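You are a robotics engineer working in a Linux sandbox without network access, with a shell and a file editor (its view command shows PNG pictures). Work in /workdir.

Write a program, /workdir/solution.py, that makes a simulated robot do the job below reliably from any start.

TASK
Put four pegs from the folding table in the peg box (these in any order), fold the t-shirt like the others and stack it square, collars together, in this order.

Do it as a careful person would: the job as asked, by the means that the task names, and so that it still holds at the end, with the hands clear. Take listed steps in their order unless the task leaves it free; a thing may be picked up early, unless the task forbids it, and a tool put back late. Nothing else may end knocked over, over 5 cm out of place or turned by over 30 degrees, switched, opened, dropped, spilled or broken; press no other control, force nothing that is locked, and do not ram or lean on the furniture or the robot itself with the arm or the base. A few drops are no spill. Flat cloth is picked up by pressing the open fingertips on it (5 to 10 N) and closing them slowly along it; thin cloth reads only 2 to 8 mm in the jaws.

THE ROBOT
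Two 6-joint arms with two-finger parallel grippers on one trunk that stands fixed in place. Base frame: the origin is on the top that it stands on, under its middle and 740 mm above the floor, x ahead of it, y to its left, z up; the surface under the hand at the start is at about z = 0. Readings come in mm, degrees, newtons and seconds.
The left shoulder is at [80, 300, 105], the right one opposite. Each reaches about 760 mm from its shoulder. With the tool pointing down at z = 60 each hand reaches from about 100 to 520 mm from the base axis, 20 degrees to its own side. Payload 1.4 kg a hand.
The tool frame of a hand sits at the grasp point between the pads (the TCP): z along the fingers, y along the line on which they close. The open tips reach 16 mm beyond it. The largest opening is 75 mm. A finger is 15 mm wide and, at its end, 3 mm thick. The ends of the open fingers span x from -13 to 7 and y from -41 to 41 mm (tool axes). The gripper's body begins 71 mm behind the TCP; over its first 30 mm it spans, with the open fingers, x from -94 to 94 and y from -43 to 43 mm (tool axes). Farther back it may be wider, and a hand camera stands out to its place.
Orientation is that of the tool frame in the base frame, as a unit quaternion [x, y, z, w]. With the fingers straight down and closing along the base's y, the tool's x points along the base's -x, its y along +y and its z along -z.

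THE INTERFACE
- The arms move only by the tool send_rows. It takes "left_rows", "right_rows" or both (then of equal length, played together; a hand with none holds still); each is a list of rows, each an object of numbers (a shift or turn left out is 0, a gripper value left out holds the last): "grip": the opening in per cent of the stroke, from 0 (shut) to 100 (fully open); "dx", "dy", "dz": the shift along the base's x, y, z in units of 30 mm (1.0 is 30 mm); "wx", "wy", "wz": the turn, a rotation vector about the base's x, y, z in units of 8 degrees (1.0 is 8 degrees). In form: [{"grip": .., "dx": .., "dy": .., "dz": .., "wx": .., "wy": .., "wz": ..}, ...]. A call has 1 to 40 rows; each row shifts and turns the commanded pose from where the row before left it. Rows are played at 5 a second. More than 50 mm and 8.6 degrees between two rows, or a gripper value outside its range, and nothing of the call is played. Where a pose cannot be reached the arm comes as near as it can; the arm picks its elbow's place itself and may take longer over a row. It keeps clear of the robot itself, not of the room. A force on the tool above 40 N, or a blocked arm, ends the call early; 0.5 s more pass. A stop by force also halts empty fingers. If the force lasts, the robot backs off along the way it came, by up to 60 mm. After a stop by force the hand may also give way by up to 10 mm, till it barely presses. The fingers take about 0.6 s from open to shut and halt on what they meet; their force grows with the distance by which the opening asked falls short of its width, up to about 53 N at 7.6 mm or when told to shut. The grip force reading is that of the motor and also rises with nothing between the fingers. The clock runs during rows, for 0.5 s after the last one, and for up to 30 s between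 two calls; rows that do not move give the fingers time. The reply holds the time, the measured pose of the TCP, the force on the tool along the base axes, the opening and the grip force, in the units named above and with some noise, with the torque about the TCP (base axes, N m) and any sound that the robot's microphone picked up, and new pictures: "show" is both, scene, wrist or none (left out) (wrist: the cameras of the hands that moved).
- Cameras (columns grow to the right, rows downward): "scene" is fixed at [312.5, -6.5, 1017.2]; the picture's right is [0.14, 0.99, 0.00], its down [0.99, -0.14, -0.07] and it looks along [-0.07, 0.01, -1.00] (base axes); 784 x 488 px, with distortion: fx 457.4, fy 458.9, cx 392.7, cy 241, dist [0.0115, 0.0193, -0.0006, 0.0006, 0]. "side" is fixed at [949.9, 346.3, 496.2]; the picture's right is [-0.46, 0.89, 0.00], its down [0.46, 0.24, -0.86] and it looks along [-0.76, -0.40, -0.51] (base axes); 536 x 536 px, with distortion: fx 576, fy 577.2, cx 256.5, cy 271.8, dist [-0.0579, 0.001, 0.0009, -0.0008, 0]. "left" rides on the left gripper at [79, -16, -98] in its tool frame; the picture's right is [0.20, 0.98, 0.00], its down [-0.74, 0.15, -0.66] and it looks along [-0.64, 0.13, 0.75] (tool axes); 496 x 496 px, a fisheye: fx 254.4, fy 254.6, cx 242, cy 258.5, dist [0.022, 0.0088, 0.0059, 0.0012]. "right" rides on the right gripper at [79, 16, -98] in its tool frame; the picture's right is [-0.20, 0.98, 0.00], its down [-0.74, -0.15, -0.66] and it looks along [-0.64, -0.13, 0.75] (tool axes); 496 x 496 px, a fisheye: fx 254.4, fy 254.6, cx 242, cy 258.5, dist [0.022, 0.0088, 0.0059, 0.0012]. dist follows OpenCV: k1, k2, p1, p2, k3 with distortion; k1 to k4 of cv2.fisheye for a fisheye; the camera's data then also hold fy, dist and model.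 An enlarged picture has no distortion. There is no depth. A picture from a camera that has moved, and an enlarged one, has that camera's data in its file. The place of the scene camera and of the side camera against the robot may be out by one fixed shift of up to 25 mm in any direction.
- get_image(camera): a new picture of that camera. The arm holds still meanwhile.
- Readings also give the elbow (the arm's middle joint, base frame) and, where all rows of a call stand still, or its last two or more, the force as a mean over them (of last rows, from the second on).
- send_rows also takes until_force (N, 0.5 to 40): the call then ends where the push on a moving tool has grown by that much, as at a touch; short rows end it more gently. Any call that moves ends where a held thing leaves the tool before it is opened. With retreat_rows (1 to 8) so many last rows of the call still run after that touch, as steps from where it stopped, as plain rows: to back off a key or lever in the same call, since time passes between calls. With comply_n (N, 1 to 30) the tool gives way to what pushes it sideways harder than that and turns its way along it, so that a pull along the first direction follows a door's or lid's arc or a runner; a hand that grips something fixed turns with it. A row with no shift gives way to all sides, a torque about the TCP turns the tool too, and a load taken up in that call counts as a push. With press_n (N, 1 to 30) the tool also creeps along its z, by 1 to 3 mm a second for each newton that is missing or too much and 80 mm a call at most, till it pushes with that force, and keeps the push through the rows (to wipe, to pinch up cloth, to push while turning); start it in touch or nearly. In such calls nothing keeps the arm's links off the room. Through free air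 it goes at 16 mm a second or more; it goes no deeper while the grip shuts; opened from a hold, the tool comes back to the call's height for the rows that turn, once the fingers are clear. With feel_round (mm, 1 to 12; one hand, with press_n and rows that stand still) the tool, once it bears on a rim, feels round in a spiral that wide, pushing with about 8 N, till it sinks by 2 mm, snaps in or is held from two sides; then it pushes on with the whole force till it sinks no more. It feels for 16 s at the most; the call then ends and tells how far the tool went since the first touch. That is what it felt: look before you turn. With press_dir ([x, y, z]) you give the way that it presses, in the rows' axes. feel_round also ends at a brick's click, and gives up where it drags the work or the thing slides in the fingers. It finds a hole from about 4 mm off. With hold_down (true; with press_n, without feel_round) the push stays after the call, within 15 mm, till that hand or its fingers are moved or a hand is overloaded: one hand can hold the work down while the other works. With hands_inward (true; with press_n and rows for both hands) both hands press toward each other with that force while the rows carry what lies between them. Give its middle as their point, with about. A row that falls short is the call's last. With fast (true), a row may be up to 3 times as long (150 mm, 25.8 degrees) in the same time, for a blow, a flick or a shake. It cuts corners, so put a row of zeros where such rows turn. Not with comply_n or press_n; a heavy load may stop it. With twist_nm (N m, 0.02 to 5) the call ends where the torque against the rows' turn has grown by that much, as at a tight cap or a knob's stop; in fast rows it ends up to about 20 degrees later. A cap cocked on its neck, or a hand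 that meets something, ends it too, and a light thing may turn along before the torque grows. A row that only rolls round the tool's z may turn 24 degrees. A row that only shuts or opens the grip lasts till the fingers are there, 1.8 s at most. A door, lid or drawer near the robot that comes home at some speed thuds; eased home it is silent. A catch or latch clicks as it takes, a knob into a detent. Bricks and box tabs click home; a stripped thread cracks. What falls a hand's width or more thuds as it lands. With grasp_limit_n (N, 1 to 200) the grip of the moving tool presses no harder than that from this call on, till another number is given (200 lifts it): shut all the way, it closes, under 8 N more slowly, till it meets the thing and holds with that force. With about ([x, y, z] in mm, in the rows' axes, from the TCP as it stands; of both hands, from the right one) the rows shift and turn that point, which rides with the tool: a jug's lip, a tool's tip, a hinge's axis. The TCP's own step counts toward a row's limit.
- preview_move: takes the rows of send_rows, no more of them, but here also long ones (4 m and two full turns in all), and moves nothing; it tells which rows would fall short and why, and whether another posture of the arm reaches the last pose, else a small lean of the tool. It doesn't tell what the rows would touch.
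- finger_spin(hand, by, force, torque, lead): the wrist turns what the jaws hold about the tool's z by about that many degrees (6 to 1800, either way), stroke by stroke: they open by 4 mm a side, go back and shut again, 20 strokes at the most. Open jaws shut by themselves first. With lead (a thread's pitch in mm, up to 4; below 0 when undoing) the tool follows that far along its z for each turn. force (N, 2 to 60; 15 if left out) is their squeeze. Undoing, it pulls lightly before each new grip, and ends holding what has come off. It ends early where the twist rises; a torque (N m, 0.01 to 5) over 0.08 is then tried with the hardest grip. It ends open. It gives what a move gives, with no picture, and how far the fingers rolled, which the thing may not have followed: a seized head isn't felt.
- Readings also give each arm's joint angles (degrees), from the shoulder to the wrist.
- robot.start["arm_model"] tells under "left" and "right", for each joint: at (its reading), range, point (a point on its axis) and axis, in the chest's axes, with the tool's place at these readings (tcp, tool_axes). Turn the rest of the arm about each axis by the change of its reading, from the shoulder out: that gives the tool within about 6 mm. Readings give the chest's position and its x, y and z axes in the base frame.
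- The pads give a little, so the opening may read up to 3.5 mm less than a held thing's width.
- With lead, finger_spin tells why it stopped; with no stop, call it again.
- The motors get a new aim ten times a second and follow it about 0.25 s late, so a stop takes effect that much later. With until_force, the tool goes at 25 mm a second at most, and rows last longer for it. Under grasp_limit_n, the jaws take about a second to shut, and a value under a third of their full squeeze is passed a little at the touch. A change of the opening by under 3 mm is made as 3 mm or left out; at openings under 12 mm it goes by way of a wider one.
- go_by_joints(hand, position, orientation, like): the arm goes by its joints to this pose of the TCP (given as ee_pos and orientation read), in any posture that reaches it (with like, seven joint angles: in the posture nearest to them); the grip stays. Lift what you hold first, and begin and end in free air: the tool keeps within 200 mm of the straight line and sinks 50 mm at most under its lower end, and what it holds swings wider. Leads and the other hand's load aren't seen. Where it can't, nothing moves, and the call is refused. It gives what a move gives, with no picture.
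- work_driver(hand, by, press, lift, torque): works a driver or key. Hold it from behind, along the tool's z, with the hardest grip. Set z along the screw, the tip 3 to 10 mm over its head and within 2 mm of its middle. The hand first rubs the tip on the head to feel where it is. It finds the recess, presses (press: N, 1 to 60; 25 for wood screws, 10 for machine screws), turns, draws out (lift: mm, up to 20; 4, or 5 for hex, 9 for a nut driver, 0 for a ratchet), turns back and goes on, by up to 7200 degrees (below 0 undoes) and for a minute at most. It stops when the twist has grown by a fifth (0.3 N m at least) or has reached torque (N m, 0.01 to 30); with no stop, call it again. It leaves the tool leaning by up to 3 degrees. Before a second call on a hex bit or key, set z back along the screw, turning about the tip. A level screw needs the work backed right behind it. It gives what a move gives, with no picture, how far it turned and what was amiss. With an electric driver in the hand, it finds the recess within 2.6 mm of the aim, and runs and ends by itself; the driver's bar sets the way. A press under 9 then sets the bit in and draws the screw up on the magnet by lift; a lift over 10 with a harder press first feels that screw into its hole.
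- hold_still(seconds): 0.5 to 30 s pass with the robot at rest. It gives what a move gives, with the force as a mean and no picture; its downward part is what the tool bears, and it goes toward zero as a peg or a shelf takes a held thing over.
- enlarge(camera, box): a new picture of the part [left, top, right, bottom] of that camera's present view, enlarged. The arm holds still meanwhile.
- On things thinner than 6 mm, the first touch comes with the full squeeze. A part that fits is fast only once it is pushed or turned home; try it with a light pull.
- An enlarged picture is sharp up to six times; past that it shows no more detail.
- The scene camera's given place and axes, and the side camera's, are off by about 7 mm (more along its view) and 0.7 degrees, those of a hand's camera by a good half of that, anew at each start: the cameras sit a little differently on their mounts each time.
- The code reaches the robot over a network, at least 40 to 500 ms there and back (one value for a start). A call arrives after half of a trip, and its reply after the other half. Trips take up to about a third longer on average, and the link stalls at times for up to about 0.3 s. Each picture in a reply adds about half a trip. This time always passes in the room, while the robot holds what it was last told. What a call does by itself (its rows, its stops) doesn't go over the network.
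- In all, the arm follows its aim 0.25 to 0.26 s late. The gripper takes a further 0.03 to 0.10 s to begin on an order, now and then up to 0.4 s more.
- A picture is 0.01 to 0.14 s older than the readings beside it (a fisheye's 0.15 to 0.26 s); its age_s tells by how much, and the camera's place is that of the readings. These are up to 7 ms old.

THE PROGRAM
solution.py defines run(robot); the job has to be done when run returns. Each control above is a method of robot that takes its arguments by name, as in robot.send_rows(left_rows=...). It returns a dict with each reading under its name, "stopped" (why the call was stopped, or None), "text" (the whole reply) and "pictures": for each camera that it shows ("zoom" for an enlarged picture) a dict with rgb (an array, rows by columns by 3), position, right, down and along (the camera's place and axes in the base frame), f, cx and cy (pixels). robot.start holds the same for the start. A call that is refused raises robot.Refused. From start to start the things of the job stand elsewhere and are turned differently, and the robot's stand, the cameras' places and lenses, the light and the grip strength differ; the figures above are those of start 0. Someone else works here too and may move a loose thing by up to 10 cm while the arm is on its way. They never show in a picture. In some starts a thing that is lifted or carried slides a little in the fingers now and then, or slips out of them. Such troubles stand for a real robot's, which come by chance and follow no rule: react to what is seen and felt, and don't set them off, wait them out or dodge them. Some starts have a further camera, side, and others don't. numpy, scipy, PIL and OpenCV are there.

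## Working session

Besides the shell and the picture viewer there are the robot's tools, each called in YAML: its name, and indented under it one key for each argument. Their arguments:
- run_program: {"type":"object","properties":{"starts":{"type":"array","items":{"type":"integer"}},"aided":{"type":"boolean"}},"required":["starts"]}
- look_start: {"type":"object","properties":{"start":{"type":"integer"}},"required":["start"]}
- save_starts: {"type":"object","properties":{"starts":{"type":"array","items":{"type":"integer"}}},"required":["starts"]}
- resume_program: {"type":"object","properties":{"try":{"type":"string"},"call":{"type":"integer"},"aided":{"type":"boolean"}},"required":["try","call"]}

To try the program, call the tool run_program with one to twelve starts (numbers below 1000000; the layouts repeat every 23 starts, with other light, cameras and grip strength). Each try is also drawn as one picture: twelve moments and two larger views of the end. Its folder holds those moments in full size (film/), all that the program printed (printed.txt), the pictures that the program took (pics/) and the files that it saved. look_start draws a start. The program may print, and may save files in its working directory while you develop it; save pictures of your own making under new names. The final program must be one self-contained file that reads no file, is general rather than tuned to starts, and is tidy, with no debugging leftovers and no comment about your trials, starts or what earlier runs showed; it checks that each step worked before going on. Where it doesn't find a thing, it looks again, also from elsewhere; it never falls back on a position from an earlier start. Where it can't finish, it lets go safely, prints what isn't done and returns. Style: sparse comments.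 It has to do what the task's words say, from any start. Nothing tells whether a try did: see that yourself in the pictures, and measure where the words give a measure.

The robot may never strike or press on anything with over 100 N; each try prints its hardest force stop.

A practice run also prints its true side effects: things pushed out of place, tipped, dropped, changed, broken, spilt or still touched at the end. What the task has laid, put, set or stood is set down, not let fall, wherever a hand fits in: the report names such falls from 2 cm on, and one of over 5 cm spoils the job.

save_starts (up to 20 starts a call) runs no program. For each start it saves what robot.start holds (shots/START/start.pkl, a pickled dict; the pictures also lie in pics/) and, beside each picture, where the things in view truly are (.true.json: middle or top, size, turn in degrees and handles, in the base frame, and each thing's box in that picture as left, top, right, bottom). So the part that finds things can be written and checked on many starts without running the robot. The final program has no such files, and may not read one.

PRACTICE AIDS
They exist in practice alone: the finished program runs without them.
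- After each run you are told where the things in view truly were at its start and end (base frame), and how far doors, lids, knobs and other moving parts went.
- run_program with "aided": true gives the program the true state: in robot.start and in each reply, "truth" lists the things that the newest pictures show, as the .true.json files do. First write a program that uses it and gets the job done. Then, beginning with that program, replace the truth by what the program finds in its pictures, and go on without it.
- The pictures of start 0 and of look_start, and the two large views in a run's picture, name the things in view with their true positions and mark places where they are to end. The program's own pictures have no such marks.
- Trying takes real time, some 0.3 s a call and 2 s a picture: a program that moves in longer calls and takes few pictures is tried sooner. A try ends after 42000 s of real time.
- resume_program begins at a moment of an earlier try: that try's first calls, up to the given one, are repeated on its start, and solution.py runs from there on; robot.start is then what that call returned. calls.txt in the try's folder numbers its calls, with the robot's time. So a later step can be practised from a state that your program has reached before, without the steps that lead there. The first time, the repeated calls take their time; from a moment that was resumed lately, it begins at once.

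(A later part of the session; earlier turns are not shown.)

```bash
cd /workdir; cat src/c_view.py src/d_things.py src/f_shirt.py
```

```text
CELL = 2.0
ORIGIN = np.array([-80.0, -660.0])
GRID = np.stack(np.meshgrid(np.arange(ORIGIN[0], 900, CELL), np.arange(ORIGIN[1], 660, CELL), indexing='ij'), -1)


def place_of(cells):
    return ORIGIN + CELL * np.asarray(cells, float)


def cell_of(points):
    return (np.asarray(points, float)[..., :2] - ORIGIN) / CELL


def disc(radius):
    return cv2.getStructuringElement(cv2.MORPH_ELLIPSE, (2 * int(round(radius / CELL)) + 1,) * 2)


def grown(mask, radius):
    change = cv2.dilate if radius > 0 else cv2.erode
    return change(mask.astype(np.uint8), disc(abs(radius))) > 0


def filled(polygon):
    mask = np.zeros(GRID.shape[:2], np.uint8)
    return cv2.fillPoly(mask, [np.round(cell_of(polygon)[:, ::-1] * 16).astype(np.int32)], 1, shift=4) > 0


def rectangle(centre, yaw, length, width):
    return centre + np.array([[1, 1], [-1, 1], [-1, -1], [1, -1]]) * (length / 2, width / 2) @ [way(yaw), way(yaw + 90)]


def largest(mask, weight=None):
    labels, count = ndimage.label(mask)
    if count == 0:
        return mask
    return labels == 1 + np.argmax(ndimage.sum(mask if weight is None else weight, labels, range(1, count + 1)))


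def sample(image, points):
    return ndimage.map_coordinates(image.astype(np.float32), np.moveaxis(cell_of(points), -1, 0), order=1)


def on_table(place, rays):
    return place[:2] - rays[:, :2] * place[2] / rays[:, 2:]


class View:
    """A picture with its camera's pose."""

    def __init__(self, picture, place=None, axes=None, clear=None):
        self.picture = picture
        self.place = np.array(picture['position'], float) if place is None else place
        self.axes = np.stack([picture['right'], picture['down'], picture['along']], 1) if axes is None else axes
        self.clear = np.ones(picture['rgb'].shape[:2], np.uint8) if clear is None else clear

    def moved(self, change):
        return View(self.picture, self.place + change[:3], rotation(change[3:]) @ self.axes, self.clear)

    def on_arm(self, arm, p, R):
        """The view as it truly lies when the tool reads as (p, R)."""
        q, S = arm.true_pose(p, R)
        place = q + S @ (R.T @ (self.place - p) + arm.errors[9:12])
        return View(self.picture, place, S @ rotation(arm.errors[12:15]) @ R.T @ self.axes, self.clear)

    def hide_gripper(self, p, R, opening):
        cam = self.picture
        v, u = np.indices(self.clear.shape)
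        a, b = (u - cam['cx']) / cam['f'], (v - cam['cy']) / cam['f']
        r = np.hypot(a, b) + 1e-6
        angle = r / (1 + cam.get('dist', [0])[0] * r * r)
        rays = np.stack([a / r * np.sin(angle), b / r * np.sin(angle), np.cos(angle)], -1) @ (R.T @ self.axes).T
        eye = R.T @ (self.place - p)
        hidden = r > 1.1
        for x in (14, -16):
            hit = eye + rays * ((x - eye[0]) / np.minimum(rays[..., :1], -1e-3))
            side, z = np.abs(hit[..., 1]) - opening / 2, hit[..., 2]
            hidden |= (z < 24) & (side > -7) & (side < 16 - 0.45 * z) | (z < -45)
        self.clear = (~hidden).astype(np.uint8)

    def pixels(self, points):
        cam = self.picture
        x, y, z = np.moveaxis((points - self.place) @ self.axes, -1, 0)
        k = cam.get('dist')
        if cam.get('model') == 'fisheye':
            r = np.hypot(x, y) + 1e-9
            t = np.arctan2(r, z)
            gain = t * np.polyval([*k[::-1], 1], t * t) / r
            a, b = x * gain, y * gain
        else:
            a, b = x / np.maximum(z, 1), y / np.maximum(z, 1)
            if k is not None:
                r2 = np.minimum(a * a + b * b, 2)
                gain = np.polyval([k[4], k[1], k[0], 1], r2)
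                a, b = (a * gain + 2 * k[2] * a * b + k[3] * (r2 + 2 * a * a),
                        b * gain + 2 * k[3] * a * b + k[2] * (r2 + 2 * b * b))
        return np.stack([cam['f'] * a + cam['cx'], cam.get('fy', cam['f']) * b + cam['cy']], -1)

    def plan(self, z=0.0):
        """The picture laid onto the level z, and where it shows something."""
        uv = self.pixels(np.dstack([GRID, np.full(GRID.shape[:2], z)])).astype(np.float32)
        rgb = cv2.remap(self.picture['rgb'].astype(np.float32), uv, None, cv2.INTER_LINEAR, borderMode=cv2.BORDER_REPLICATE)
        seen = cv2.remap(self.clear, uv, None, cv2.INTER_NEAREST) > 0
        return rgb + 4, seen & (self.slant() < 2.6)

    def slant(self):
        return np.hypot(*np.moveaxis(GRID - self.place[:2], -1, 0)) / self.place[2]

    def grain(self, slant=9.0):
        """The fine pattern of the bare table top."""
        rgb, seen = self.plan()
        r, g, b = cv2.split(cv2.GaussianBlur(rgb, (0, 0), 1))
        wood = grown(seen & (r > 1.1 * g) & (r < 2 * g) & (g > 1.03 * b) & (g < 2.6 * b) & (self.slant() < slant), -6)
        level = np.log(rgb.sum(2) + 10)
        fine = cv2.GaussianBlur(level, (0, 0), 0.9) - cv2.GaussianBlur(level, (0, 0), 3)
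        scale = 3 * np.median(np.abs(fine[wood])) if wood.any() else 1.0
        return (np.tanh(fine / scale) * wood).astype(np.float32), wood


def slopes(image):
    both = cv2.GaussianBlur(np.dstack([cv2.Sobel(image, -1, 1, 0), cv2.Sobel(image, -1, 0, 1)]), (0, 0), 0.8)
    return (both / (both.std((0, 1)) + 1e-6)).astype(np.float32)


def rough_match(view, reference, known):
    """The shift, rise and turn of a wrist view that best lays its grain on the reference."""
    grain, wood = view.grain(1.0)
    if (wood & known).sum() < 2000:
        return None
    middle, half, search = np.argwhere(wood & known).mean(0), 75, 36
    target = slopes(cv2.getRectSubPix(reference, (2 * (half + search),) * 2, tuple(middle[::-1])))
    tries = []
    for yaw, scale in itertools.product(np.arange(-7.5, 8, 1.5), np.arange(0.88, 1.13, 0.03)):
        warp = cv2.getRotationMatrix2D(tuple(middle[::-1]), yaw, scale)
        warp[:, 2] += half - 0.5 - middle[::-1]
        score = cv2.matchTemplate(target, slopes(cv2.warpAffine(grain, warp, (2 * half,) * 2)), cv2.TM_CCORR)
        tries.append((score.max(), yaw, scale, *np.unravel_index(score.argmax(), score.shape)))
    _, yaw, scale, i, j = max(tries)
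    place = at(place_of(middle + (i - search, j - search)), 0) + scale * rot_z(yaw) @ (view.place - at(place_of(middle), 0))
    return np.r_[place - view.place, 0, 0, yaw]


def patch_matches(view, reference, known, search, slant):
    """Rays of the view, the table points they match, weights across the grain, and the patches tried."""
    grain, wood = view.grain(slant)
    n, edge = 16, 16 + search
    share = cv2.blur((wood & known).astype(np.float32), (2 * n, 2 * n))
    cells = edge + 12 * np.argwhere(share[edge:-edge:12, edge:-edge:12] > 0.7)
    found = []
    for r, c in cells:
        score = cv2.matchTemplate(reference[r - edge:r + edge, c - edge:c + edge], grain[r - n:r + n, c - n:c + n],
                                  cv2.TM_CCOEFF_NORMED).astype(float)
        i, j = np.unravel_index(score.argmax(), score.shape)
        if score[i, j] < 0.45 or not 0 < min(i, j) <= max(i, j) < 2 * search:
            continue
        s = score[i - 1:i + 2, j - 1:j + 2]
        mixed = (s[0, 2] + s[2, 0] - s[0, 0] - s[2, 2]) / 4
        curve = np.array([[2 * s[1, 1] - s[0, 1] - s[2, 1], mixed], [mixed, 2 * s[1, 1] - s[1, 0] - s[1, 2]]])
        if np.linalg.det(curve) > 1e-6:
            step = np.linalg.solve(curve, [s[2, 1] - s[0, 1], s[1, 2] - s[1, 0]]) / 2
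            if np.abs(step).max() < 1.5:
                found.append((at(place_of((r, c)), 0), place_of((r + i - search, c + j - search) + step),
                              np.linalg.cholesky(curve / np.trace(curve)).T))
    if len(found) < 10:
        return None
    points, targets, weights = map(np.array, zip(*found))
    return (points - view.place) @ view.axes, targets, weights, len(cells)


def mismatch(view, rays, targets, weights):
    return np.einsum('nij,nj->ni', weights, on_table(view.place, rays @ view.axes.T) - targets).ravel()


def match_grain(view, reference, known):
    """Matches between a wrist view and the scene camera's plan of the table, or None where unsure."""
    change = rough_match(view, reference, known)
    if change is None:
        return None
    for search, slant, spread in ((5, 0.8, 2.0), (5, 1.1, 1.5), (4, 1.4, 1.0), (3, 1.6, 0.5)):
        found = patch_matches(view.moved(change), reference, known, search, slant)
        if found is None:
            return None
        change = optimize.least_squares(lambda x: np.r_[mismatch(view.moved(x), *found[:3]), x[:3] / 60, x[3:] / 8],
                                        change, loss='cauchy', f_scale=spread).x
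    close = np.abs(mismatch(view.moved(change), *found[:3])).reshape(-1, 2).max(1) < 0.8
    return [part[close] for part in found[:3]] if close.sum() > max(25, 0.55 * found[3]) else None


def adjust(scene, shots, arms, homes):
    """Fits the arms' errors to (hand, reading, view, matches) shots; returns the scene camera's error."""
    spread = np.r_[[15.0] * 3, [0.6] * 3, np.tile([1.5] * 6 + [0.5] * 3 + [2.5] * 3 + [0.3] * 3 + [25] * 3, 2)]
    usual = np.zeros(42)
    usual[[12, 30]] = 0.8

    def residuals(x):
        arms['left'].errors, arms['right'].errors = x[6:24], x[24:]
        true_scene, parts = scene.moved(x[:6]), [(x - usual) / spread]
        parts += [(arms[hand].true_pose(p, R)[0] - p) / 2 for hand, (p, R) in homes.items()]
        for hand, reading, view, (rays, targets, weights) in shots:
            sights = (np.c_[targets, np.zeros(len(targets))] - scene.place) @ scene.axes @ true_scene.axes.T
            error = mismatch(view.on_arm(arms[hand], *reading), rays, on_table(true_scene.place, sights), weights)
            parts.append(6 * np.arcsinh(error / 2) / math.sqrt(len(error)))
        return np.concatenate(parts)

    best = optimize.least_squares(residuals, usual, x_scale=spread, max_nfev=30).x
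    residuals(best)
    return best[:6]


TABLE = (704.0, 1004.0)
BOX = (140.0, 100.0, 40.0)
PILE_TOP = 42.0


def tints(view, z, table=None):
    """Brightness, redness and blueness against the table's wood, and where they are known."""
    rgb, seen = view.plan(z)
    if table is not None:
        seen &= table
    r, g, b = cv2.split(np.log(rgb))
    shades = np.stack([g, r - g, b - g])
    wood = seen & (r > g + 0.1) & (g > b) & (np.abs(GRID - (330, 0)) < 330).all(-1)
    level = np.median(shades[:, wood], 1) if wood.sum() > 200 else (4.7, 0.35, -0.4)
    return (*(shades - np.reshape(level, (3, 1, 1))), seen)


def find_table(views):
    """The table top as [[x0, y0], [x1, y1]]: where wood ends along its edges, with the robot standing on it."""
    wood, seen = np.zeros((2, *GRID.shape[:2]), bool)
    for view in views:
        _, red, blue, shown = tints(view, 0.0)
        red, blue = (cv2.GaussianBlur(c, (0, 0), 1.5) for c in (red, blue))
        shown &= ~seen & (view.slant() < 1.6)
        wood |= shown & np.where(blue < -0.3, (red > 0.02) & (red < 0.3), (np.abs(red + 0.25 * blue) < 0.07) & (blue < 0.4))
        seen |= shown
    pad, band = 200, 20
    sums = cv2.integral(np.pad(np.where(seen, wood - 0.5, 0), pad))

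    def total(low, high):
        return sums[high[0], high[1]] - sums[low[0], high[1]] - sums[high[0], low[1]] + sums[low[0], low[1]]

    fits = []
    for size in np.array([TABLE, TABLE[::-1]]):
        corners = np.stack(np.meshgrid(np.arange(-200, -30, CELL), np.arange(340 - size[1], -339, CELL)), -1).reshape(-1, 2)
        low, high = (pad + np.round(cell_of(c)).astype(int).T for c in (corners, corners + size))
        scores = 2 * total(low, high) - total(low + band, high - band) - total(low - band, high + band)
        fits.append((scores.max(), corners[scores.argmax()] + [(0, 0), size]))
    return max(fits, key=lambda fit: fit[0])[1]


def find_box(view, table, guess=None):
    """Centre and yaw of the green box, from its outline."""
    bright, red, blue, seen = tints(view, BOX[2] / 2, grown(table, 30))
    rgb = view.plan(BOX[2] / 2)[0]
    green = seen & (red < -0.3) & (rgb[..., 1] > 1.14 * rgb[..., 2]) & (rgb[..., 1] > 0.97 * rgb[..., 0])
    green = grown(grown(green, -2), 2)
    green &= largest(grown(green, 16), green)
    if green.sum() < 700:
        return None
    cells = np.argwhere(green)
    hull = cv2.convexHull(place_of(cells).astype(np.float32))[:, 0]
    gain = np.where(filled(hull), 1.0, -1.0 * seen).astype(np.float32)
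    rows = np.cumsum(gain, 1)

    def loss(x):
        corners = rectangle(x[:2], x[2], *BOX[:2]) - view.place[:2]
        scales = (view.place[2] - BOX[2] / 2) / (view.place[2] - np.array([0, BOX[2]]))
        outline = cv2.convexHull((view.place[:2] + np.vstack([corners * s for s in scales])).astype(np.float32), clockwise=True)[:, 0]
        ring = np.linspace(outline, np.roll(outline, -1, 0), 41).transpose(1, 0, 2)
        return float((sample(rows, (ring[:, 1:] + ring[:, :-1]) / 2 - (0, CELL / 2)) * np.diff(ring[..., 0])).sum()) * -1

    centre, _, yaw = cv2.minAreaRect(hull)
    starts = [np.r_[centre, yaw + turn] for turn in (0, 45, 90, 135)] + ([np.r_[guess[0], guess[1]]] if guess else [])
    fits = [optimize.minimize(loss, x, method='Nelder-Mead', options=dict(
        initial_simplex=np.vstack([x, x + 10 * np.eye(3)]), xatol=0.3, fatol=5)) for x in starts]
    best = min(fits, key=lambda fit: fit.fun).x
    return best[:2], best[2] if guess is None else guess[1] + wrap(best[2] - guess[1], 180)


def find_pegs(view, table):
    """(centre, yaw) of the pale bars of a peg's size."""
    bright, red, blue, seen = tints(view, 13.0, table)
    smooth = cv2.GaussianBlur(bright, (0, 0), 0.7)
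    ground = cv2.medianBlur(np.clip(128 + 80 * smooth, 0, 255).astype(np.uint8), 31)
    contrast = np.where(seen & (np.abs(red + 0.05) < 0.3) & (blue < 0.75), smooth - (ground - 128.0) / 80, 0)
    labels, count = ndimage.label(grown(grown(contrast > 0.14, 4), -4))
    bare = (np.abs(red - 0.02) < 0.18) & (np.abs(blue + 0.2) < 0.8) & (np.abs(bright + 0.2) < 0.9)
    pegs = []
    for index, window in enumerate(ndimage.find_objects(labels), 1):
        blob = labels[window] == index
        if not 80 < blob.sum() < 900:
            continue
        peak = np.percentile(contrast[window][blob], 85)
        points = GRID[window][blob & (contrast[window] > 0.5 * peak)]
        if peak < 0.22 or len(points) < 50 or np.median(red[window][blob]) < -0.24:
            continue
        axis = np.linalg.eigh(np.cov(points.T))[1][:, 1]
        frame = np.array([axis, (-axis[1], axis[0])])
        low, high = np.percentile(points @ frame.T, (0.5, 99.5), axis=0)
        centre = (low + high) / 2 @ frame
        ring = filled(rectangle(centre, heading(axis), 130, 70)) & ~filled(rectangle(centre, heading(axis), 100, 40)) & seen
        if 62 < (high - low)[0] < 98 and 7 < (high - low)[1] < 26 and bare[ring].sum() > 0.45 * ring.sum():
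            pegs.append((centre, heading(axis)))
    return pegs


def measure_packet(mask):
    """Centre, yaw, length and width of a folded shirt's outline."""
    points = GRID[mask]
    _, (a, b), yaw = cv2.minAreaRect(points.astype(np.float32))
    yaw += 0 if a > b else 90
    for _ in range(3):
        along, across = points @ way(yaw), points @ way(yaw + 90)
        stations = along.min() + np.ptp(along) * np.linspace(0.2, 0.8, 9)
        middles = [(c.max() + c.min()) / 2 for c in (across[np.abs(along - s) < 7] for s in stations)]
        yaw += math.degrees(np.polyfit(stations, middles, 1)[0])
    frame = np.array([way(yaw), way(yaw + 90)])
    low, high = np.percentile(points @ frame.T, (0.03, 99.97), axis=0)
    return (low + high) / 2 @ frame, yaw, *(high - low + CELL)


def pile_mask(view, table):
    bright, red, blue, seen = tints(view, PILE_TOP - 8)
    rgb = view.plan(PILE_TOP - 8)[0]
    warm = seen & (rgb[..., 0] > 1.03 * rgb[..., 1]) & (rgb[..., 1] > 1.15 * rgb[..., 2]) & (red > -0.36)
    yellow = np.where(warm, 0.2 * np.clip(bright, -1, 0.6) - red - 0.4 * np.maximum(blue, -1), 0).astype(np.float32)
    broad = cv2.GaussianBlur(yellow * table, (0, 0), 14)
    mask = (cv2.GaussianBlur(yellow, (0, 0), 0.8) > max(0.1, 0.5 * broad.max())) & grown(table, 40)
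    core = np.maximum(broad - 0.6 * broad.max(), 0)
    shades = cv2.GaussianBlur(np.dstack([red, np.maximum(blue, -0.8), bright]), (0, 0), 0.8)
    for refine in (True, True, False):
        mask = largest(grown(grown(ndimage.binary_fill_holes(grown(grown(mask, 4), -4)), -6), 6), core)
        if not refine or mask.sum() < 1500:
            break
        hull = filled(cv2.convexHull(GRID[mask].astype(np.float32))[:, 0])
        inside, outside = shades[grown(hull, -6) & warm], shades[grown(hull, 50) & ~grown(hull, 20) & warm & table]
        if min(len(inside), len(outside)) > 200:
            levels = np.median(inside, 0), np.median(outside, 0)
            axis = np.linalg.solve(np.cov(inside.T) + np.cov(outside.T) + np.diag([1e-4, 1e-3, 0.03]), levels[0] - levels[1])
            mask = warm & grown(hull, 35) & ((shades - sum(levels) / 2) @ axis > 0)
    return mask, bright, seen


def find_pile(view, table):
    """Centre, heading of the collar end, length and width of the pile's top shirt; None if it is cut off."""
    mask, bright, seen = pile_mask(view, table)
    if mask.sum() < 5000 or (grown(mask, 6) & ~seen).sum() > 60:
        return None
    centre, yaw, length, width = measure_packet(mask)
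    notch = filled(cv2.convexHull(GRID[mask].astype(np.float32))[:, 0]) & ~mask
    relief = np.abs(cv2.GaussianBlur(bright, (0, 0), 1.5) - cv2.GaussianBlur(bright, (0, 0), 5)) * grown(mask, -22)
    ends = [filled(rectangle(centre + s * way(yaw) * (length / 2 - 45), yaw, 90, 110)) for s in (1, -1)]
    votes = sum((cue[ends[0]].sum() - cue[ends[1]].sum()) / (cue[ends[0] | ends[1]].sum() + floor) for cue, floor in ((notch, 60), (relief, 1)))
    return centre, yaw + (0 if votes > 0 else 180), length, width


HALF_SHIRT = np.array([(0, 155), (272, 160), (260, 203), (345, 243), (392, 160), (432, 55), (420, 30), (416, 0)], float)
SHIRT = np.vstack([HALF_SHIRT, HALF_SHIRT[-2::-1] * (1, -1)])
SHIRT_LENGTH = 432.0


class Frame:
    """Coordinates along a heading (s) and to the left of it (u)."""

    def __init__(self, origin, head):
        self.origin, self.head = np.array(origin, float), head
        self.axes = np.array([way(head), way(head + 90)])

    def __call__(self, *su):
        return self.origin + np.squeeze(su) @ self.axes

    def of(self, points):
        return (points - self.origin) @ self.axes.T


def cloth_in(view, table, z=4.0):
    """Where a view shows the shirt, where its white print, and where anything at all."""
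    rgb, seen = view.plan(z)
    r, g, b = cv2.split(rgb)
    blue = grown(grown(seen & table & (b > 1.2 * r) & (b > 1.05 * g), -2), 2)
    within = ndimage.binary_fill_holes(grown(grown(blue, 20), -20))
    white = grown(grown(seen & within & ~blue & (r < 1.5 * b) & (g > 1.1 * np.median(g[blue] if blue.any() else g)), -2), 2)
    return blue | white, white, seen


def shirt_mask(view, table, z=4.0):
    return ndimage.binary_fill_holes(largest(cloth_in(view, table, z)[0]))


def outline(mask, tolerance=0.0):
    contour = max(cv2.findContours(mask.astype(np.uint8), cv2.RETR_EXTERNAL, cv2.CHAIN_APPROX_NONE)[0], key=len)
    return place_of((cv2.approxPolyDP(contour, tolerance / CELL, True) if tolerance else contour)[:, 0, ::-1])


def depth_in(mask):
    """Distance from the mask's edge, negative outside."""
    inner, outer = (cv2.distanceTransform(m.astype(np.uint8), cv2.DIST_L2, 5) for m in (mask, ~mask))
    return CELL * np.where(mask, inner - 0.5, 0.5 - outer)


def along(corners, step=10.0):
    return np.vstack([np.linspace(a, b, max(2, int(dist(a, b) / step))) for a, b in zip(corners, corners[1:])])


def inward(mask, point):
    points = GRID[mask]
    return unit(points[np.linalg.norm(points - point, axis=1) < 45].mean(0) - point)


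def loose_end(mask):
    """The tip of the lobe that sticks out most from a heap, and by how much it does."""
    rim = outline(largest(grown(grown(mask, -12), 12)))
    beyond = -sample(depth_in(grown(grown(mask, -30), 30)), rim)
    return rim[beyond.argmax()], beyond.max()


def farthest(mask, point):
    rim = outline(mask)
    return rim[np.argmax(np.linalg.norm(rim - point, axis=1))]


def find_hem(mask, head, tolerance):
    """Frame in the middle of the hem, expected to head one way, and the hem's corners; None if no hem shows."""
    depth, found = depth_in(mask), []
    for left, right in itertools.permutations(outline(mask, 6), 2):
        half = dist(left, right) / 2
        hem = Frame((left + right) / 2, heading(left - right) - 90)
        if 120 < half < 170 and sample(depth, hem([(70, 0)] * 2))[0] > 40:
            misfit = sample(depth, hem(along([(110, half), (0, half), (0, -half), (110, -half)])))
            found.append((np.sqrt(np.mean(misfit ** 2)) + 0.12 * abs(half - 153) + 4 * (abs(wrap(hem.head - head)) > 40), hem, left, right))
    best = min(found, key=lambda option: option[0], default=None)
    note('hem', best and (best[0], best[1].origin, best[1].head, dist(*best[2:])))  # dev
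    return best[1:] if best and best[0] < tolerance else None


def register(mask, frame, pattern):
    """The frame moved so that a pattern, given in it, fits the outline."""
    depth = depth_in(mask) - CELL / 2
    fit = optimize.least_squares(lambda x: sample(depth, Frame(frame.origin + x[:2] - 100, frame.head + (x[2] - 100) / 3)(pattern)),
                                 np.full(3, 100.0), diff_step=0.01, loss='soft_l1', f_scale=3).x - 100
    return Frame(frame.origin + fit[:2], frame.head + fit[2] / 3)


def body_pattern():
    """The sides and the neck of the spread shirt."""
    pattern = along(np.vstack([SHIRT[-1:], SHIRT]))
    s, u = pattern.T
    return pattern[(s > 60) & ((s < 250) | (np.abs(u) < 120))]


def flaws(mask, hem):
    """How far the outline misses that of the spread shirt: at the body, at the sleeves and at the hem."""
    half = along(np.array([(45, 0), (45, 155), (250, 160), (385, 135), (432, 55), (416, 0)], float))
    depth, (s, u) = depth_in(mask), hem.of(outline(mask)).T
    body = max(-sample(depth, hem(np.vstack([half, half * (1, -1)]))).min(), -s.min(), s.max() - SHIRT_LENGTH)
    return np.array([body, -sample(depth, hem([(315, 190), (315, -190)])).min(), np.percentile(s[np.abs(u) < 130], 30)])


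def edges(mask, frame, stations):
    """The left and the right edge across a frame at stations along it."""
    s, u = frame.of(GRID[mask]).T
    cuts = [u[np.abs(s - station) < 6] for station in stations]
    return np.array([(cut.max(), cut.min()) if len(cut) else (0, 0) for cut in cuts]).T


class Packet:
    """The rectangle that a folded shirt's outline follows, heading for the fold, and how far anything sticks out of it."""

    def __init__(self, mask, head):
        centre, yaw, _, _ = measure_packet(mask)
        frame = Frame(centre, head + wrap(yaw - head, 90))
        for _ in range(2):
            s, u = frame.of(outline(mask)).T
            fold = (s > s.max() - 35) & (np.abs(u) < 60)
            sides = [(side * u > 0) & (s > s.min() + 45) & (s < s.max() - 20) for side in (1, -1)]
            slants = [-np.polyfit(u[fold], s[fold], 1)[0]] + [np.polyfit(s[side], u[side], 1)[0] for side in sides]
            low = np.array([np.percentile(s[(s < 0) & (np.abs(u) < 70)], 15), np.percentile(u[sides[1]], 35)])
            high = np.array([np.median(s[fold]), np.percentile(u[sides[0]], 65)])
            frame = Frame(frame((low + high) / 2), frame.head + math.degrees(np.mean(slants)))
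        self.frame, self.size = frame, high - low + CELL
        self.bulge = (np.abs(frame.of(outline(mask))) - self.size / 2).max()
        self.fill = (mask & filled(rectangle(frame.origin, frame.head, *self.size))).sum() * CELL ** 2 / self.size.prod()
        note('packet', frame, self.size, self.bulge, self.fill, np.degrees(slants))  # dev
```

```bash
cd /workdir; cat src/g_cloth.py
```

```text
JAW = 35.0
TURNS = (0, 20, -20, 40, -40, 65, -65, 90)


class Spoilt(Exception):
    """A move with the cloth went wrong; the shirt has to be looked at anew."""


class Missed(Spoilt):
    """The cloth was not taken hold of, and lies as it did."""


def closing_way(w, toward):
    """The level direction in which the jaws close, on the side of a given direction."""
    line = unit(attitude(w)[:2, 1])
    return line * math.copysign(1, line @ toward)


class Cloth:
    """Seeing, pinching and laying the shirt. The stage tells how it was laid last, and held by which points."""

    def __init__(self, bench):
        self.bench, self.rig = bench, bench.rig
        self.frame = self.choose_frame(bench.pile)[1]
        self.stage, self.held = 'heap', {}
        self.print_shows = False
        self.misses = 0
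        self.hem_turn = 45

    def choose_frame(self, pile):
        """(cost, frame) where the spread shirt lies clear of pile, table edge and trunk, and within reach of both hands."""
        bench, arms = self.bench, self.rig.arms
        room = depth_in(bench.table & ~filled(rectangle(*pile)) & (GRID[..., 0] > 85))
        seen = View(self.rig.robot.start['pictures']['scene']).moved(self.rig.scene_error).plan()[1].astype(np.float32)
        shirt, swept = along(SHIRT, 30), along(np.array([(90, 240), (400, 200), (460, 0), (400, -200), (90, -240)], float), 30)

        def cost(frame):
            excess = [2 * (20 - sample(room, frame(shirt)).min()), -sample(room, frame(swept)).min()]
            for hand, arm in arms.items():
                side = SIDE[hand]
                across = frame(40, -140 * side)
                pole = abs(arm.base @ way(heading(across - arm.base) + 90))
                excess += [1.5 * (178 - arm.span(frame(25, 140 * side))), 0.4 * (arm.span(across) - 480), 2 * (120 - pole),
                           0.4 * (arm.span(frame(330, -50 * side)) - 540), 0.7 * (arm.span(frame(470, 140 * side)) - 590)]
            unseen = 1 - sample(seen, frame(shirt)).mean()
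            return np.sum(np.maximum(excess, 0) ** 2) + 3 * abs(frame.head) + 0.3 * abs(frame.origin[0] - 132) + 600 * unseen

        frames = [Frame((x, y), head) for x in range(108, 190, 8) for y in range(-90, 61, 10) for head in range(-30, 31, 5)]
        best = min(frames, key=cost)
        note('frame', best.origin, best.head, cost(best))  # dev
        return cost(best), best

    def see(self, z=4.0):
        """The shirt's mask on the table, pieced together from as many pictures as it takes."""
        view = self.bench.look(self.frame([(-30, -300), (-30, 300), (500, 300), (500, -300)]))
        cloth, white, known = np.zeros((3, *GRID.shape[:2]), bool)
        spots = [np.array(spot, float) for spot in SEARCH_SPOTS]
        for attempt in range(10):
            if view is not None:
                shown, pale, seen = cloth_in(view, self.bench.table, z)
                seen = grown(seen, -4)
                cloth |= shown & seen & ~known
                white |= pale & seen & ~known
                known |= seen
            mask = ndimage.binary_fill_holes(largest(cloth))
            cut = grown(mask, 6) & ~known & self.bench.table
            if mask.sum() > 3000 and (cut.sum() < 15 or attempt > 4):
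                self.print_shows = (white & mask).sum() > 100
                note('mask', np.packbits(mask))  # dev
                return mask
            if attempt == 0:
                view = self.rig.scene_view()
            else:
                view = self.rig.peek(GRID[largest(cut)].mean(0) if mask.sum() > 500 and cut.any() else spots.pop(0), 130)
        raise Failed('the t-shirt was not found')

    def footprint(self, mask):
        """A heap's mask less the table that it merely hides from the scene camera."""
        centre = GRID[mask].mean(0)
        behind = heading(centre - self.rig.robot.start['pictures']['scene']['position'][:2])
        for turn in (0, 100, -100, 180):
            if loose_end(mask)[1] >= 24:
                break
            view = self.rig.peek(centre + 110 * way(behind + turn), 110)
            if view is not None:
                shown, _, seen = cloth_in(view, self.bench.table)
                carved = largest(mask & (grown(shown, 2) | ~grown(seen, -4)))
                mask = ndimage.binary_fill_holes(carved) if carved.sum() > 0.6 * mask.sum() else mask
        return mask

    def pinches(self, hand, p, closing, strictness=0.3, height=None):
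        """(cost, waypoint) of the ways to pinch at p, closing as nearly as may be along a heading."""
        height = self.bench.ground(p) if height is None else height
        return [(0.6 * cost + strictness * abs(turn), w - np.r_[15 * attitude(w)[:2, 2], 0, 0, 0, 0]) for turn in TURNS
                for cost, w in self.bench.grips(hand, p, closing + turn, JAW, height, (0, 6, -6, 12, -12))]

    def tip_pinches(self, hand, mask, tip):
        into = inward(mask, tip)
        return self.pinches(hand, tip + (18 + 4 * self.misses) * into, heading(into))

    def hem_pinches(self, hand, mask, corner, other, turn):
        """Pinches for a corner of the hem, turned from along the hem into the shirt."""
        hem = Frame(corner, heading(other - corner))
        side = np.sign(hem.of(GRID[mask])[:, 1].mean())
        s, u = hem.of(outline(mask)).T * [[1], [side]]
        start = s[(u > 8) & (u < 30)].min(initial=10)
        edge = u[np.abs(s - start - 30) < 10].min(initial=10)
        return self.pinches(hand, hem(start + (22 if turn else 19), side * (edge + (13 if turn else 9) + 4 * self.misses)), hem.head + side * turn, 0.8)

    def shortlist(self, hand, options, onward):
        """(cost, path, spheres) of a hand's cheapest pinches that differ and that keep the arm clear."""
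        arm, kept, attitudes = self.rig.arms[hand], [], []
        for cost, w in sorted(options, key=lambda option: option[0]):
            R = attitude(w)
            if len(kept) < 30 and all(np.sum(R * other) < 1 + 2 * math.cos(math.radians(9)) for other in attitudes):
                attitudes.append(R)
                path = [raised(w, w[2] + 55), w] + onward(hand, w)
                spheres = arm.sweep(path)
                tips, (low, high) = fingertips(w, JAW)[:, :2], self.bench.limits
                room = min(arm.room(spheres), (tips - low).min(), (high - tips).min(),
                           self.bench.headroom(hand, w, JAW), self.bench.headroom(hand, path[-1], 26))
                kept += [(cost + 3 * max(0, 8 + 4 * self.misses - room), path, spheres)] if room > -3 else []
        return kept

    def choose(self, options, onward=lambda hand, w: []):
        """The paths, from above the pinch on, of the best pinches that the hands can make together; else None."""
        def cost(both):
            gap = gaps_between(both[0][2], both[1][2]).min() if len(both) > 1 else 99
            return sum(option[0] for option in both) + 3 * max(0, 14 - gap) + 6 * max(0, 4 - gap)

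        lists = [self.shortlist(hand, found, onward) for hand, found in options.items()]
        ranked, refused = [(cost(both), both) for both in itertools.product(*lists)], []
        for _ in range(min(14, len(ranked))):
            _, both = min(ranked, key=lambda r: r[0] + 12 * sum(option is other for option in r[1] for other in refused))
            ranked = [r for r in ranked if r[1] is not both]
            paths = {hand: option[1] for hand, option in zip(options, both)}
            note('try', cost(both), [option[0] for option in both])  # dev
            if self.rig.can_follow({h: [p[0], raised(p[1], p[1][2] - 14)] + p[1:] for h, p in paths.items()}):
                return paths
            refused += both
        return None

    def press_and_close(self, grips, creep, effort):
        rig, jaw = self.rig, JAW + 6 * effort
        depths = {h: np.interp(rig.arms[h].span(w), (180, 400, 600), (6, 11, 17)) * (1 + 0.3 * effort) for h, w in grips.items()}
        if not rig.move({h: [raised(w, w[2] + 24), raised(w, w[2] - depths[h])] for h, w in grips.items()}, [150, 62], opening=jaw):
            return False
        lacking = {h: np.clip(depths[h] - 1 - (rig.pos(h)[2] - rig.aim[h][2]), 0, 8) for h in grips}
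        note('lacking', effort, lacking, {h: rig.pos(h) - w[:3] for h, w in grips.items()})  # dev
        rows = {h: [rig.here(h, rig.aim[h][2] - lacking[h] + wiggle, share * creep[h] if creep else (0, 0))
                    for share, wiggle in ((0, -1.2), (0.3, 0), (0.55, -1.2), (0.8, 0), (1, -1.2))] for h in grips}
        return rig.play(rows, {1: 0.77 * jaw, 2: 0.55 * jaw, 3: 12, 4: 0})

    def pinch(self, paths, creep=None):
        """Presses the open fingertips on the cloth and closes them slowly, shifting by creep meanwhile; an empty hand tries harder."""
        rig = self.rig
        note('pinch', {hand: path[1] for hand, path in paths.items()})  # dev
        rig.park([hand for hand in HANDS if hand not in paths])
        if not rig.travel({hand: path[0] for hand, path in paths.items()}, opening=JAW):
            self.miss('the arms did not get to the cloth')
        for effort in range(3):
            empty = {hand: path[1] for hand, path in paths.items() if not (effort and self.holding([hand]))}
            if not self.press_and_close(empty, creep, effort):
                break
            if self.holding(paths):
                self.stage, self.misses = 'heap', 0
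                return
        self.let_go(paths)
        self.miss('a pinch came up empty')

    def miss(self, why):
        self.misses = min(self.misses + 1, 3)
        raise Missed(why)

    def holding(self, hands):
        return all(0.4 < self.rig.width(hand) < 20 for hand in hands)

    def let_go(self, hands, shifts=None, speed=20):
        rig, shifts = self.rig, shifts or dict.fromkeys(hands, (0, 0))
        rig.move({h: [rig.here(h, rig.aim[h][2] + rise, shifts[h]) for rise in (0, 20, 55)] for h in hands},
                 speed=[speed, 60, 200], opening=[26, None, None])

    def carry(self, paths, speed=230.0, **options):
        """Moves the held cloth; after a slip or a stop one hand lays it out."""
        if self.rig.move(paths, speed, **options) and self.holding(paths):
            return
        note('carry failed', self.rig.last['text'][:200])  # dev
        held = [hand for hand in paths if self.holding([hand])]
        for hand in paths:
            if hand not in held[:1]:
                self.let_go([hand])
                self.rig.park([hand])
        if held:
            self.set_down(held[0])
        raise Spoilt('the cloth slipped or the arm was stopped')

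    def set_down(self, hand):
        self.draw_out(hand, hand, 'rough')

    def over(self, hand, p, z, yaw=None):
        az = self.rig.arms[hand].radial(p)
        return waypoint(p, z, az if yaw is None else az + np.clip(yaw - az, -95, 95))

    def draw_out(self, hand, side, stage):
        """Lifts the shirt clear and lays it out long, with the held point toward a side."""
        rig = self.rig
        start, end = self.frame(np.array([(55, -190), (345, 235)] if hand == side else [(345, -220), (95, 210)]) * (1, SIDE[side]))
        here = rig.aim[hand]
        rig.move({hand: [raised(here, max(here[2], 130)), self.over(hand, (here[:2] * 3 + start) / 4, max(here[2], 400)),
                         self.over(hand, start, 560)]}, 320)
        if self.holding([hand]):
            rig.move({hand: [self.over(hand, start, 520), self.over(hand, end + 0.06 * (start - end), 50), self.over(hand, end, 24)]},
                     [230, 230, 110])
        if self.holding([hand]):
            self.stage, self.held = stage, {side: end}
        self.let_go([hand])

    def lay_line(self, mask, tip, side, stage='line'):
        options = {hand: self.tip_pinches(hand, mask, tip) for hand in HANDS}
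        for hand in sorted(HANDS, key=lambda h: min((cost for cost, _ in options[h]), default=999)):
            paths = self.choose({hand: options[hand]})
            if paths:
                self.pinch(paths)
                return self.draw_out(hand, side, stage)
        self.stage = 'heap'
        raise Spoilt('the tip is out of reach')

    def lay_pair(self, mask, tips, stage):
        """Hangs the shirt taut from two tips and lays it toward the trunk."""
        rig, frame = self.rig, self.frame
        drop, step = (410, 12) if stage == 'hem' else (345, 24)
        slant = self.hem_turn if stage == 'hem' and self.stage != 'hem' else 0
        paths = self.choose({hand: self.hem_pinches(hand, mask, tips[hand], tips[OTHER[hand]], slant) if stage == 'hem'
                             else self.tip_pinches(hand, mask, tips[hand]) for hand in HANDS})
        if paths is None:
            side = min(HANDS, key=lambda hand: np.abs(frame.of(tips[hand]) - (200, 0)).max())
            return self.lay_line(mask, tips[side], side)
        middle = GRID[mask].mean(0)
        self.pinch(paths, {h: (JAW / 2 - 2) * closing_way(p[1], middle - p[1][:2]) for h, p in paths.items()} if slant else None)
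        grips = dict(rig.aim)
        span = grips['left'][:2] - grips['right'][:2]
        gap, turn = float(np.linalg.norm(span)) - 10, wrap(frame.head + 90 - heading(span))
        widest, sweep = 300 if stage == 'hem' else 480, 20 if slant else 0

        def both(s, z):
            return {h: self.over(h, frame(s, SIDE[h] * gap / 2), z, grips[h][3] + turn) for h in HANDS}

        def fits(s, z):
            return all(rig.arms[h].fitted(w) is not None and rig.arms[h].room(rig.arms[h].sweep(w)) > 4 for h, w in both(s, z).items())

        self.carry({h: [rig.here(h, 120), both(290, drop + 60)[h]] for h in HANDS}, 300)
        slack = gap - dist(rig.pos('left'), rig.pos('right'))
        while gap + step < widest:
            gap += step
            self.carry(both(290, drop + 60))
            lag = gap - dist(rig.pos('left'), rig.pos('right')) - slack
            note('stretch', gap, lag, slack)  # dev
            if lag > 7:
                gap -= lag
                break
        near = next((s for s in range(25, 200, 5) if fits(s, 22) and fits(s - sweep, 22)), 200)
        far = next((s for s in range(near + drop + 90, 200, -5) if fits(s, drop + 25)), 200)
        note('lay', gap, near, far)  # dev
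        stations = (far, drop + 25), (near + 45, 50), (near, 22)
        self.carry({h: [both(*station)[h] for station in stations] for h in HANDS}, [260, 230, 110])
        self.let_go(HANDS, {h: (-sweep, 14 * SIDE[h] * (slant < 90)) @ frame.axes for h in HANDS}, 34 + sweep / 2)
        self.stage, self.held = stage, {h: w[:2] for h, w in both(near, 0).items()}

    def held_tip(self, mask, side, away):
        """The tip of the outline by which the shirt was held on a side."""
        rim = outline(mask)
        offsets = np.linalg.norm(rim - self.held[side], axis=1)
        close = rim[offsets < offsets.min() + 35]
        return close[np.argmax(np.linalg.norm(close - away, axis=1))]

    def open_further(self, mask):
        """One step from a heap by way of a line, the diagonal and the sleeves to a shirt laid by its hem."""
        if self.stage == 'heap':
            mask = self.footprint(mask)
            tip, lobe = loose_end(mask)
            note('lobe', tip, lobe)  # dev
            return self.lay_line(mask, tip, 'right', 'line' if lobe >= 17 else 'rough')
        if self.stage in ('rough', 'line'):
            side, = self.held
            tip = farthest(mask, self.held[side])
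            if self.stage == 'rough':
                return self.lay_line(mask, tip, OTHER[side])
            return self.lay_pair(mask, {side: self.held_tip(mask, side, tip), OTHER[side]: tip}, 'diagonal')
        hem = find_hem(mask, self.frame.head + 180, 9 if self.stage == 'sleeves' else 5)
        if hem:
            lead = (hem[1] - hem[2]) @ self.frame.axes[1]
            swap = self.print_shows if abs(lead) < 130 else lead < 0
            return self.lay_pair(mask, dict(zip(HANDS, hem[:0:-1] if swap else hem[1:])), 'hem')
        rim = outline(mask)
        tip = rim[np.argmax(self.frame.of(rim)[:, 0])]
        side = max(HANDS, key=lambda hand: dist(self.held[hand], tip))
        if self.stage == 'sleeves':
            return self.lay_line(mask, tip, OTHER[side])
        if self.print_shows:
            return self.lay_line(mask, tip, side)
        return self.lay_pair(mask, {side: self.held_tip(mask, side, tip), OTHER[side]: tip}, 'sleeves')

    def spread(self):
        """Opens the shirt out on its front, with the collar away from the trunk. Returns its mask and hem frame."""
        repeats = 0
        for _ in range(24):
            mask = self.see()
            note('stage', self.stage, self.print_shows)  # dev
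            try:
                if self.stage != 'hem':
                    self.open_further(mask)
                    continue
                if not self.print_shows:
                    fit = register(mask, self.frame, body_pattern())
                    note('open', flaws(mask, fit), fit.origin, fit.head)  # dev
                    limits = np.array([18, 12, 16]) + repeats * np.array([3, 15, 12])
                    if (flaws(mask, fit) < limits).all() and dist(fit.origin, self.frame.origin) < 60 and abs(fit.head - self.frame.head) < 25:
                        return mask, fit
                    repeats += 1
                    hem = find_hem(mask, self.frame.head, 12.5)
                    if hem and abs(wrap(hem[0].head - self.frame.head)) < 30 and repeats % 3:
                        self.lay_pair(mask, dict(zip(HANDS, hem[1:])), 'hem')
                        continue
                corner = self.held_tip(mask, 'left' if self.print_shows else 'right', self.frame(200, 0))
                self.lay_line(mask, corner, 'right')
            except Spoilt as trouble:
                note('spoilt', trouble)  # dev
        raise Failed('the t-shirt could not be spread out')
```

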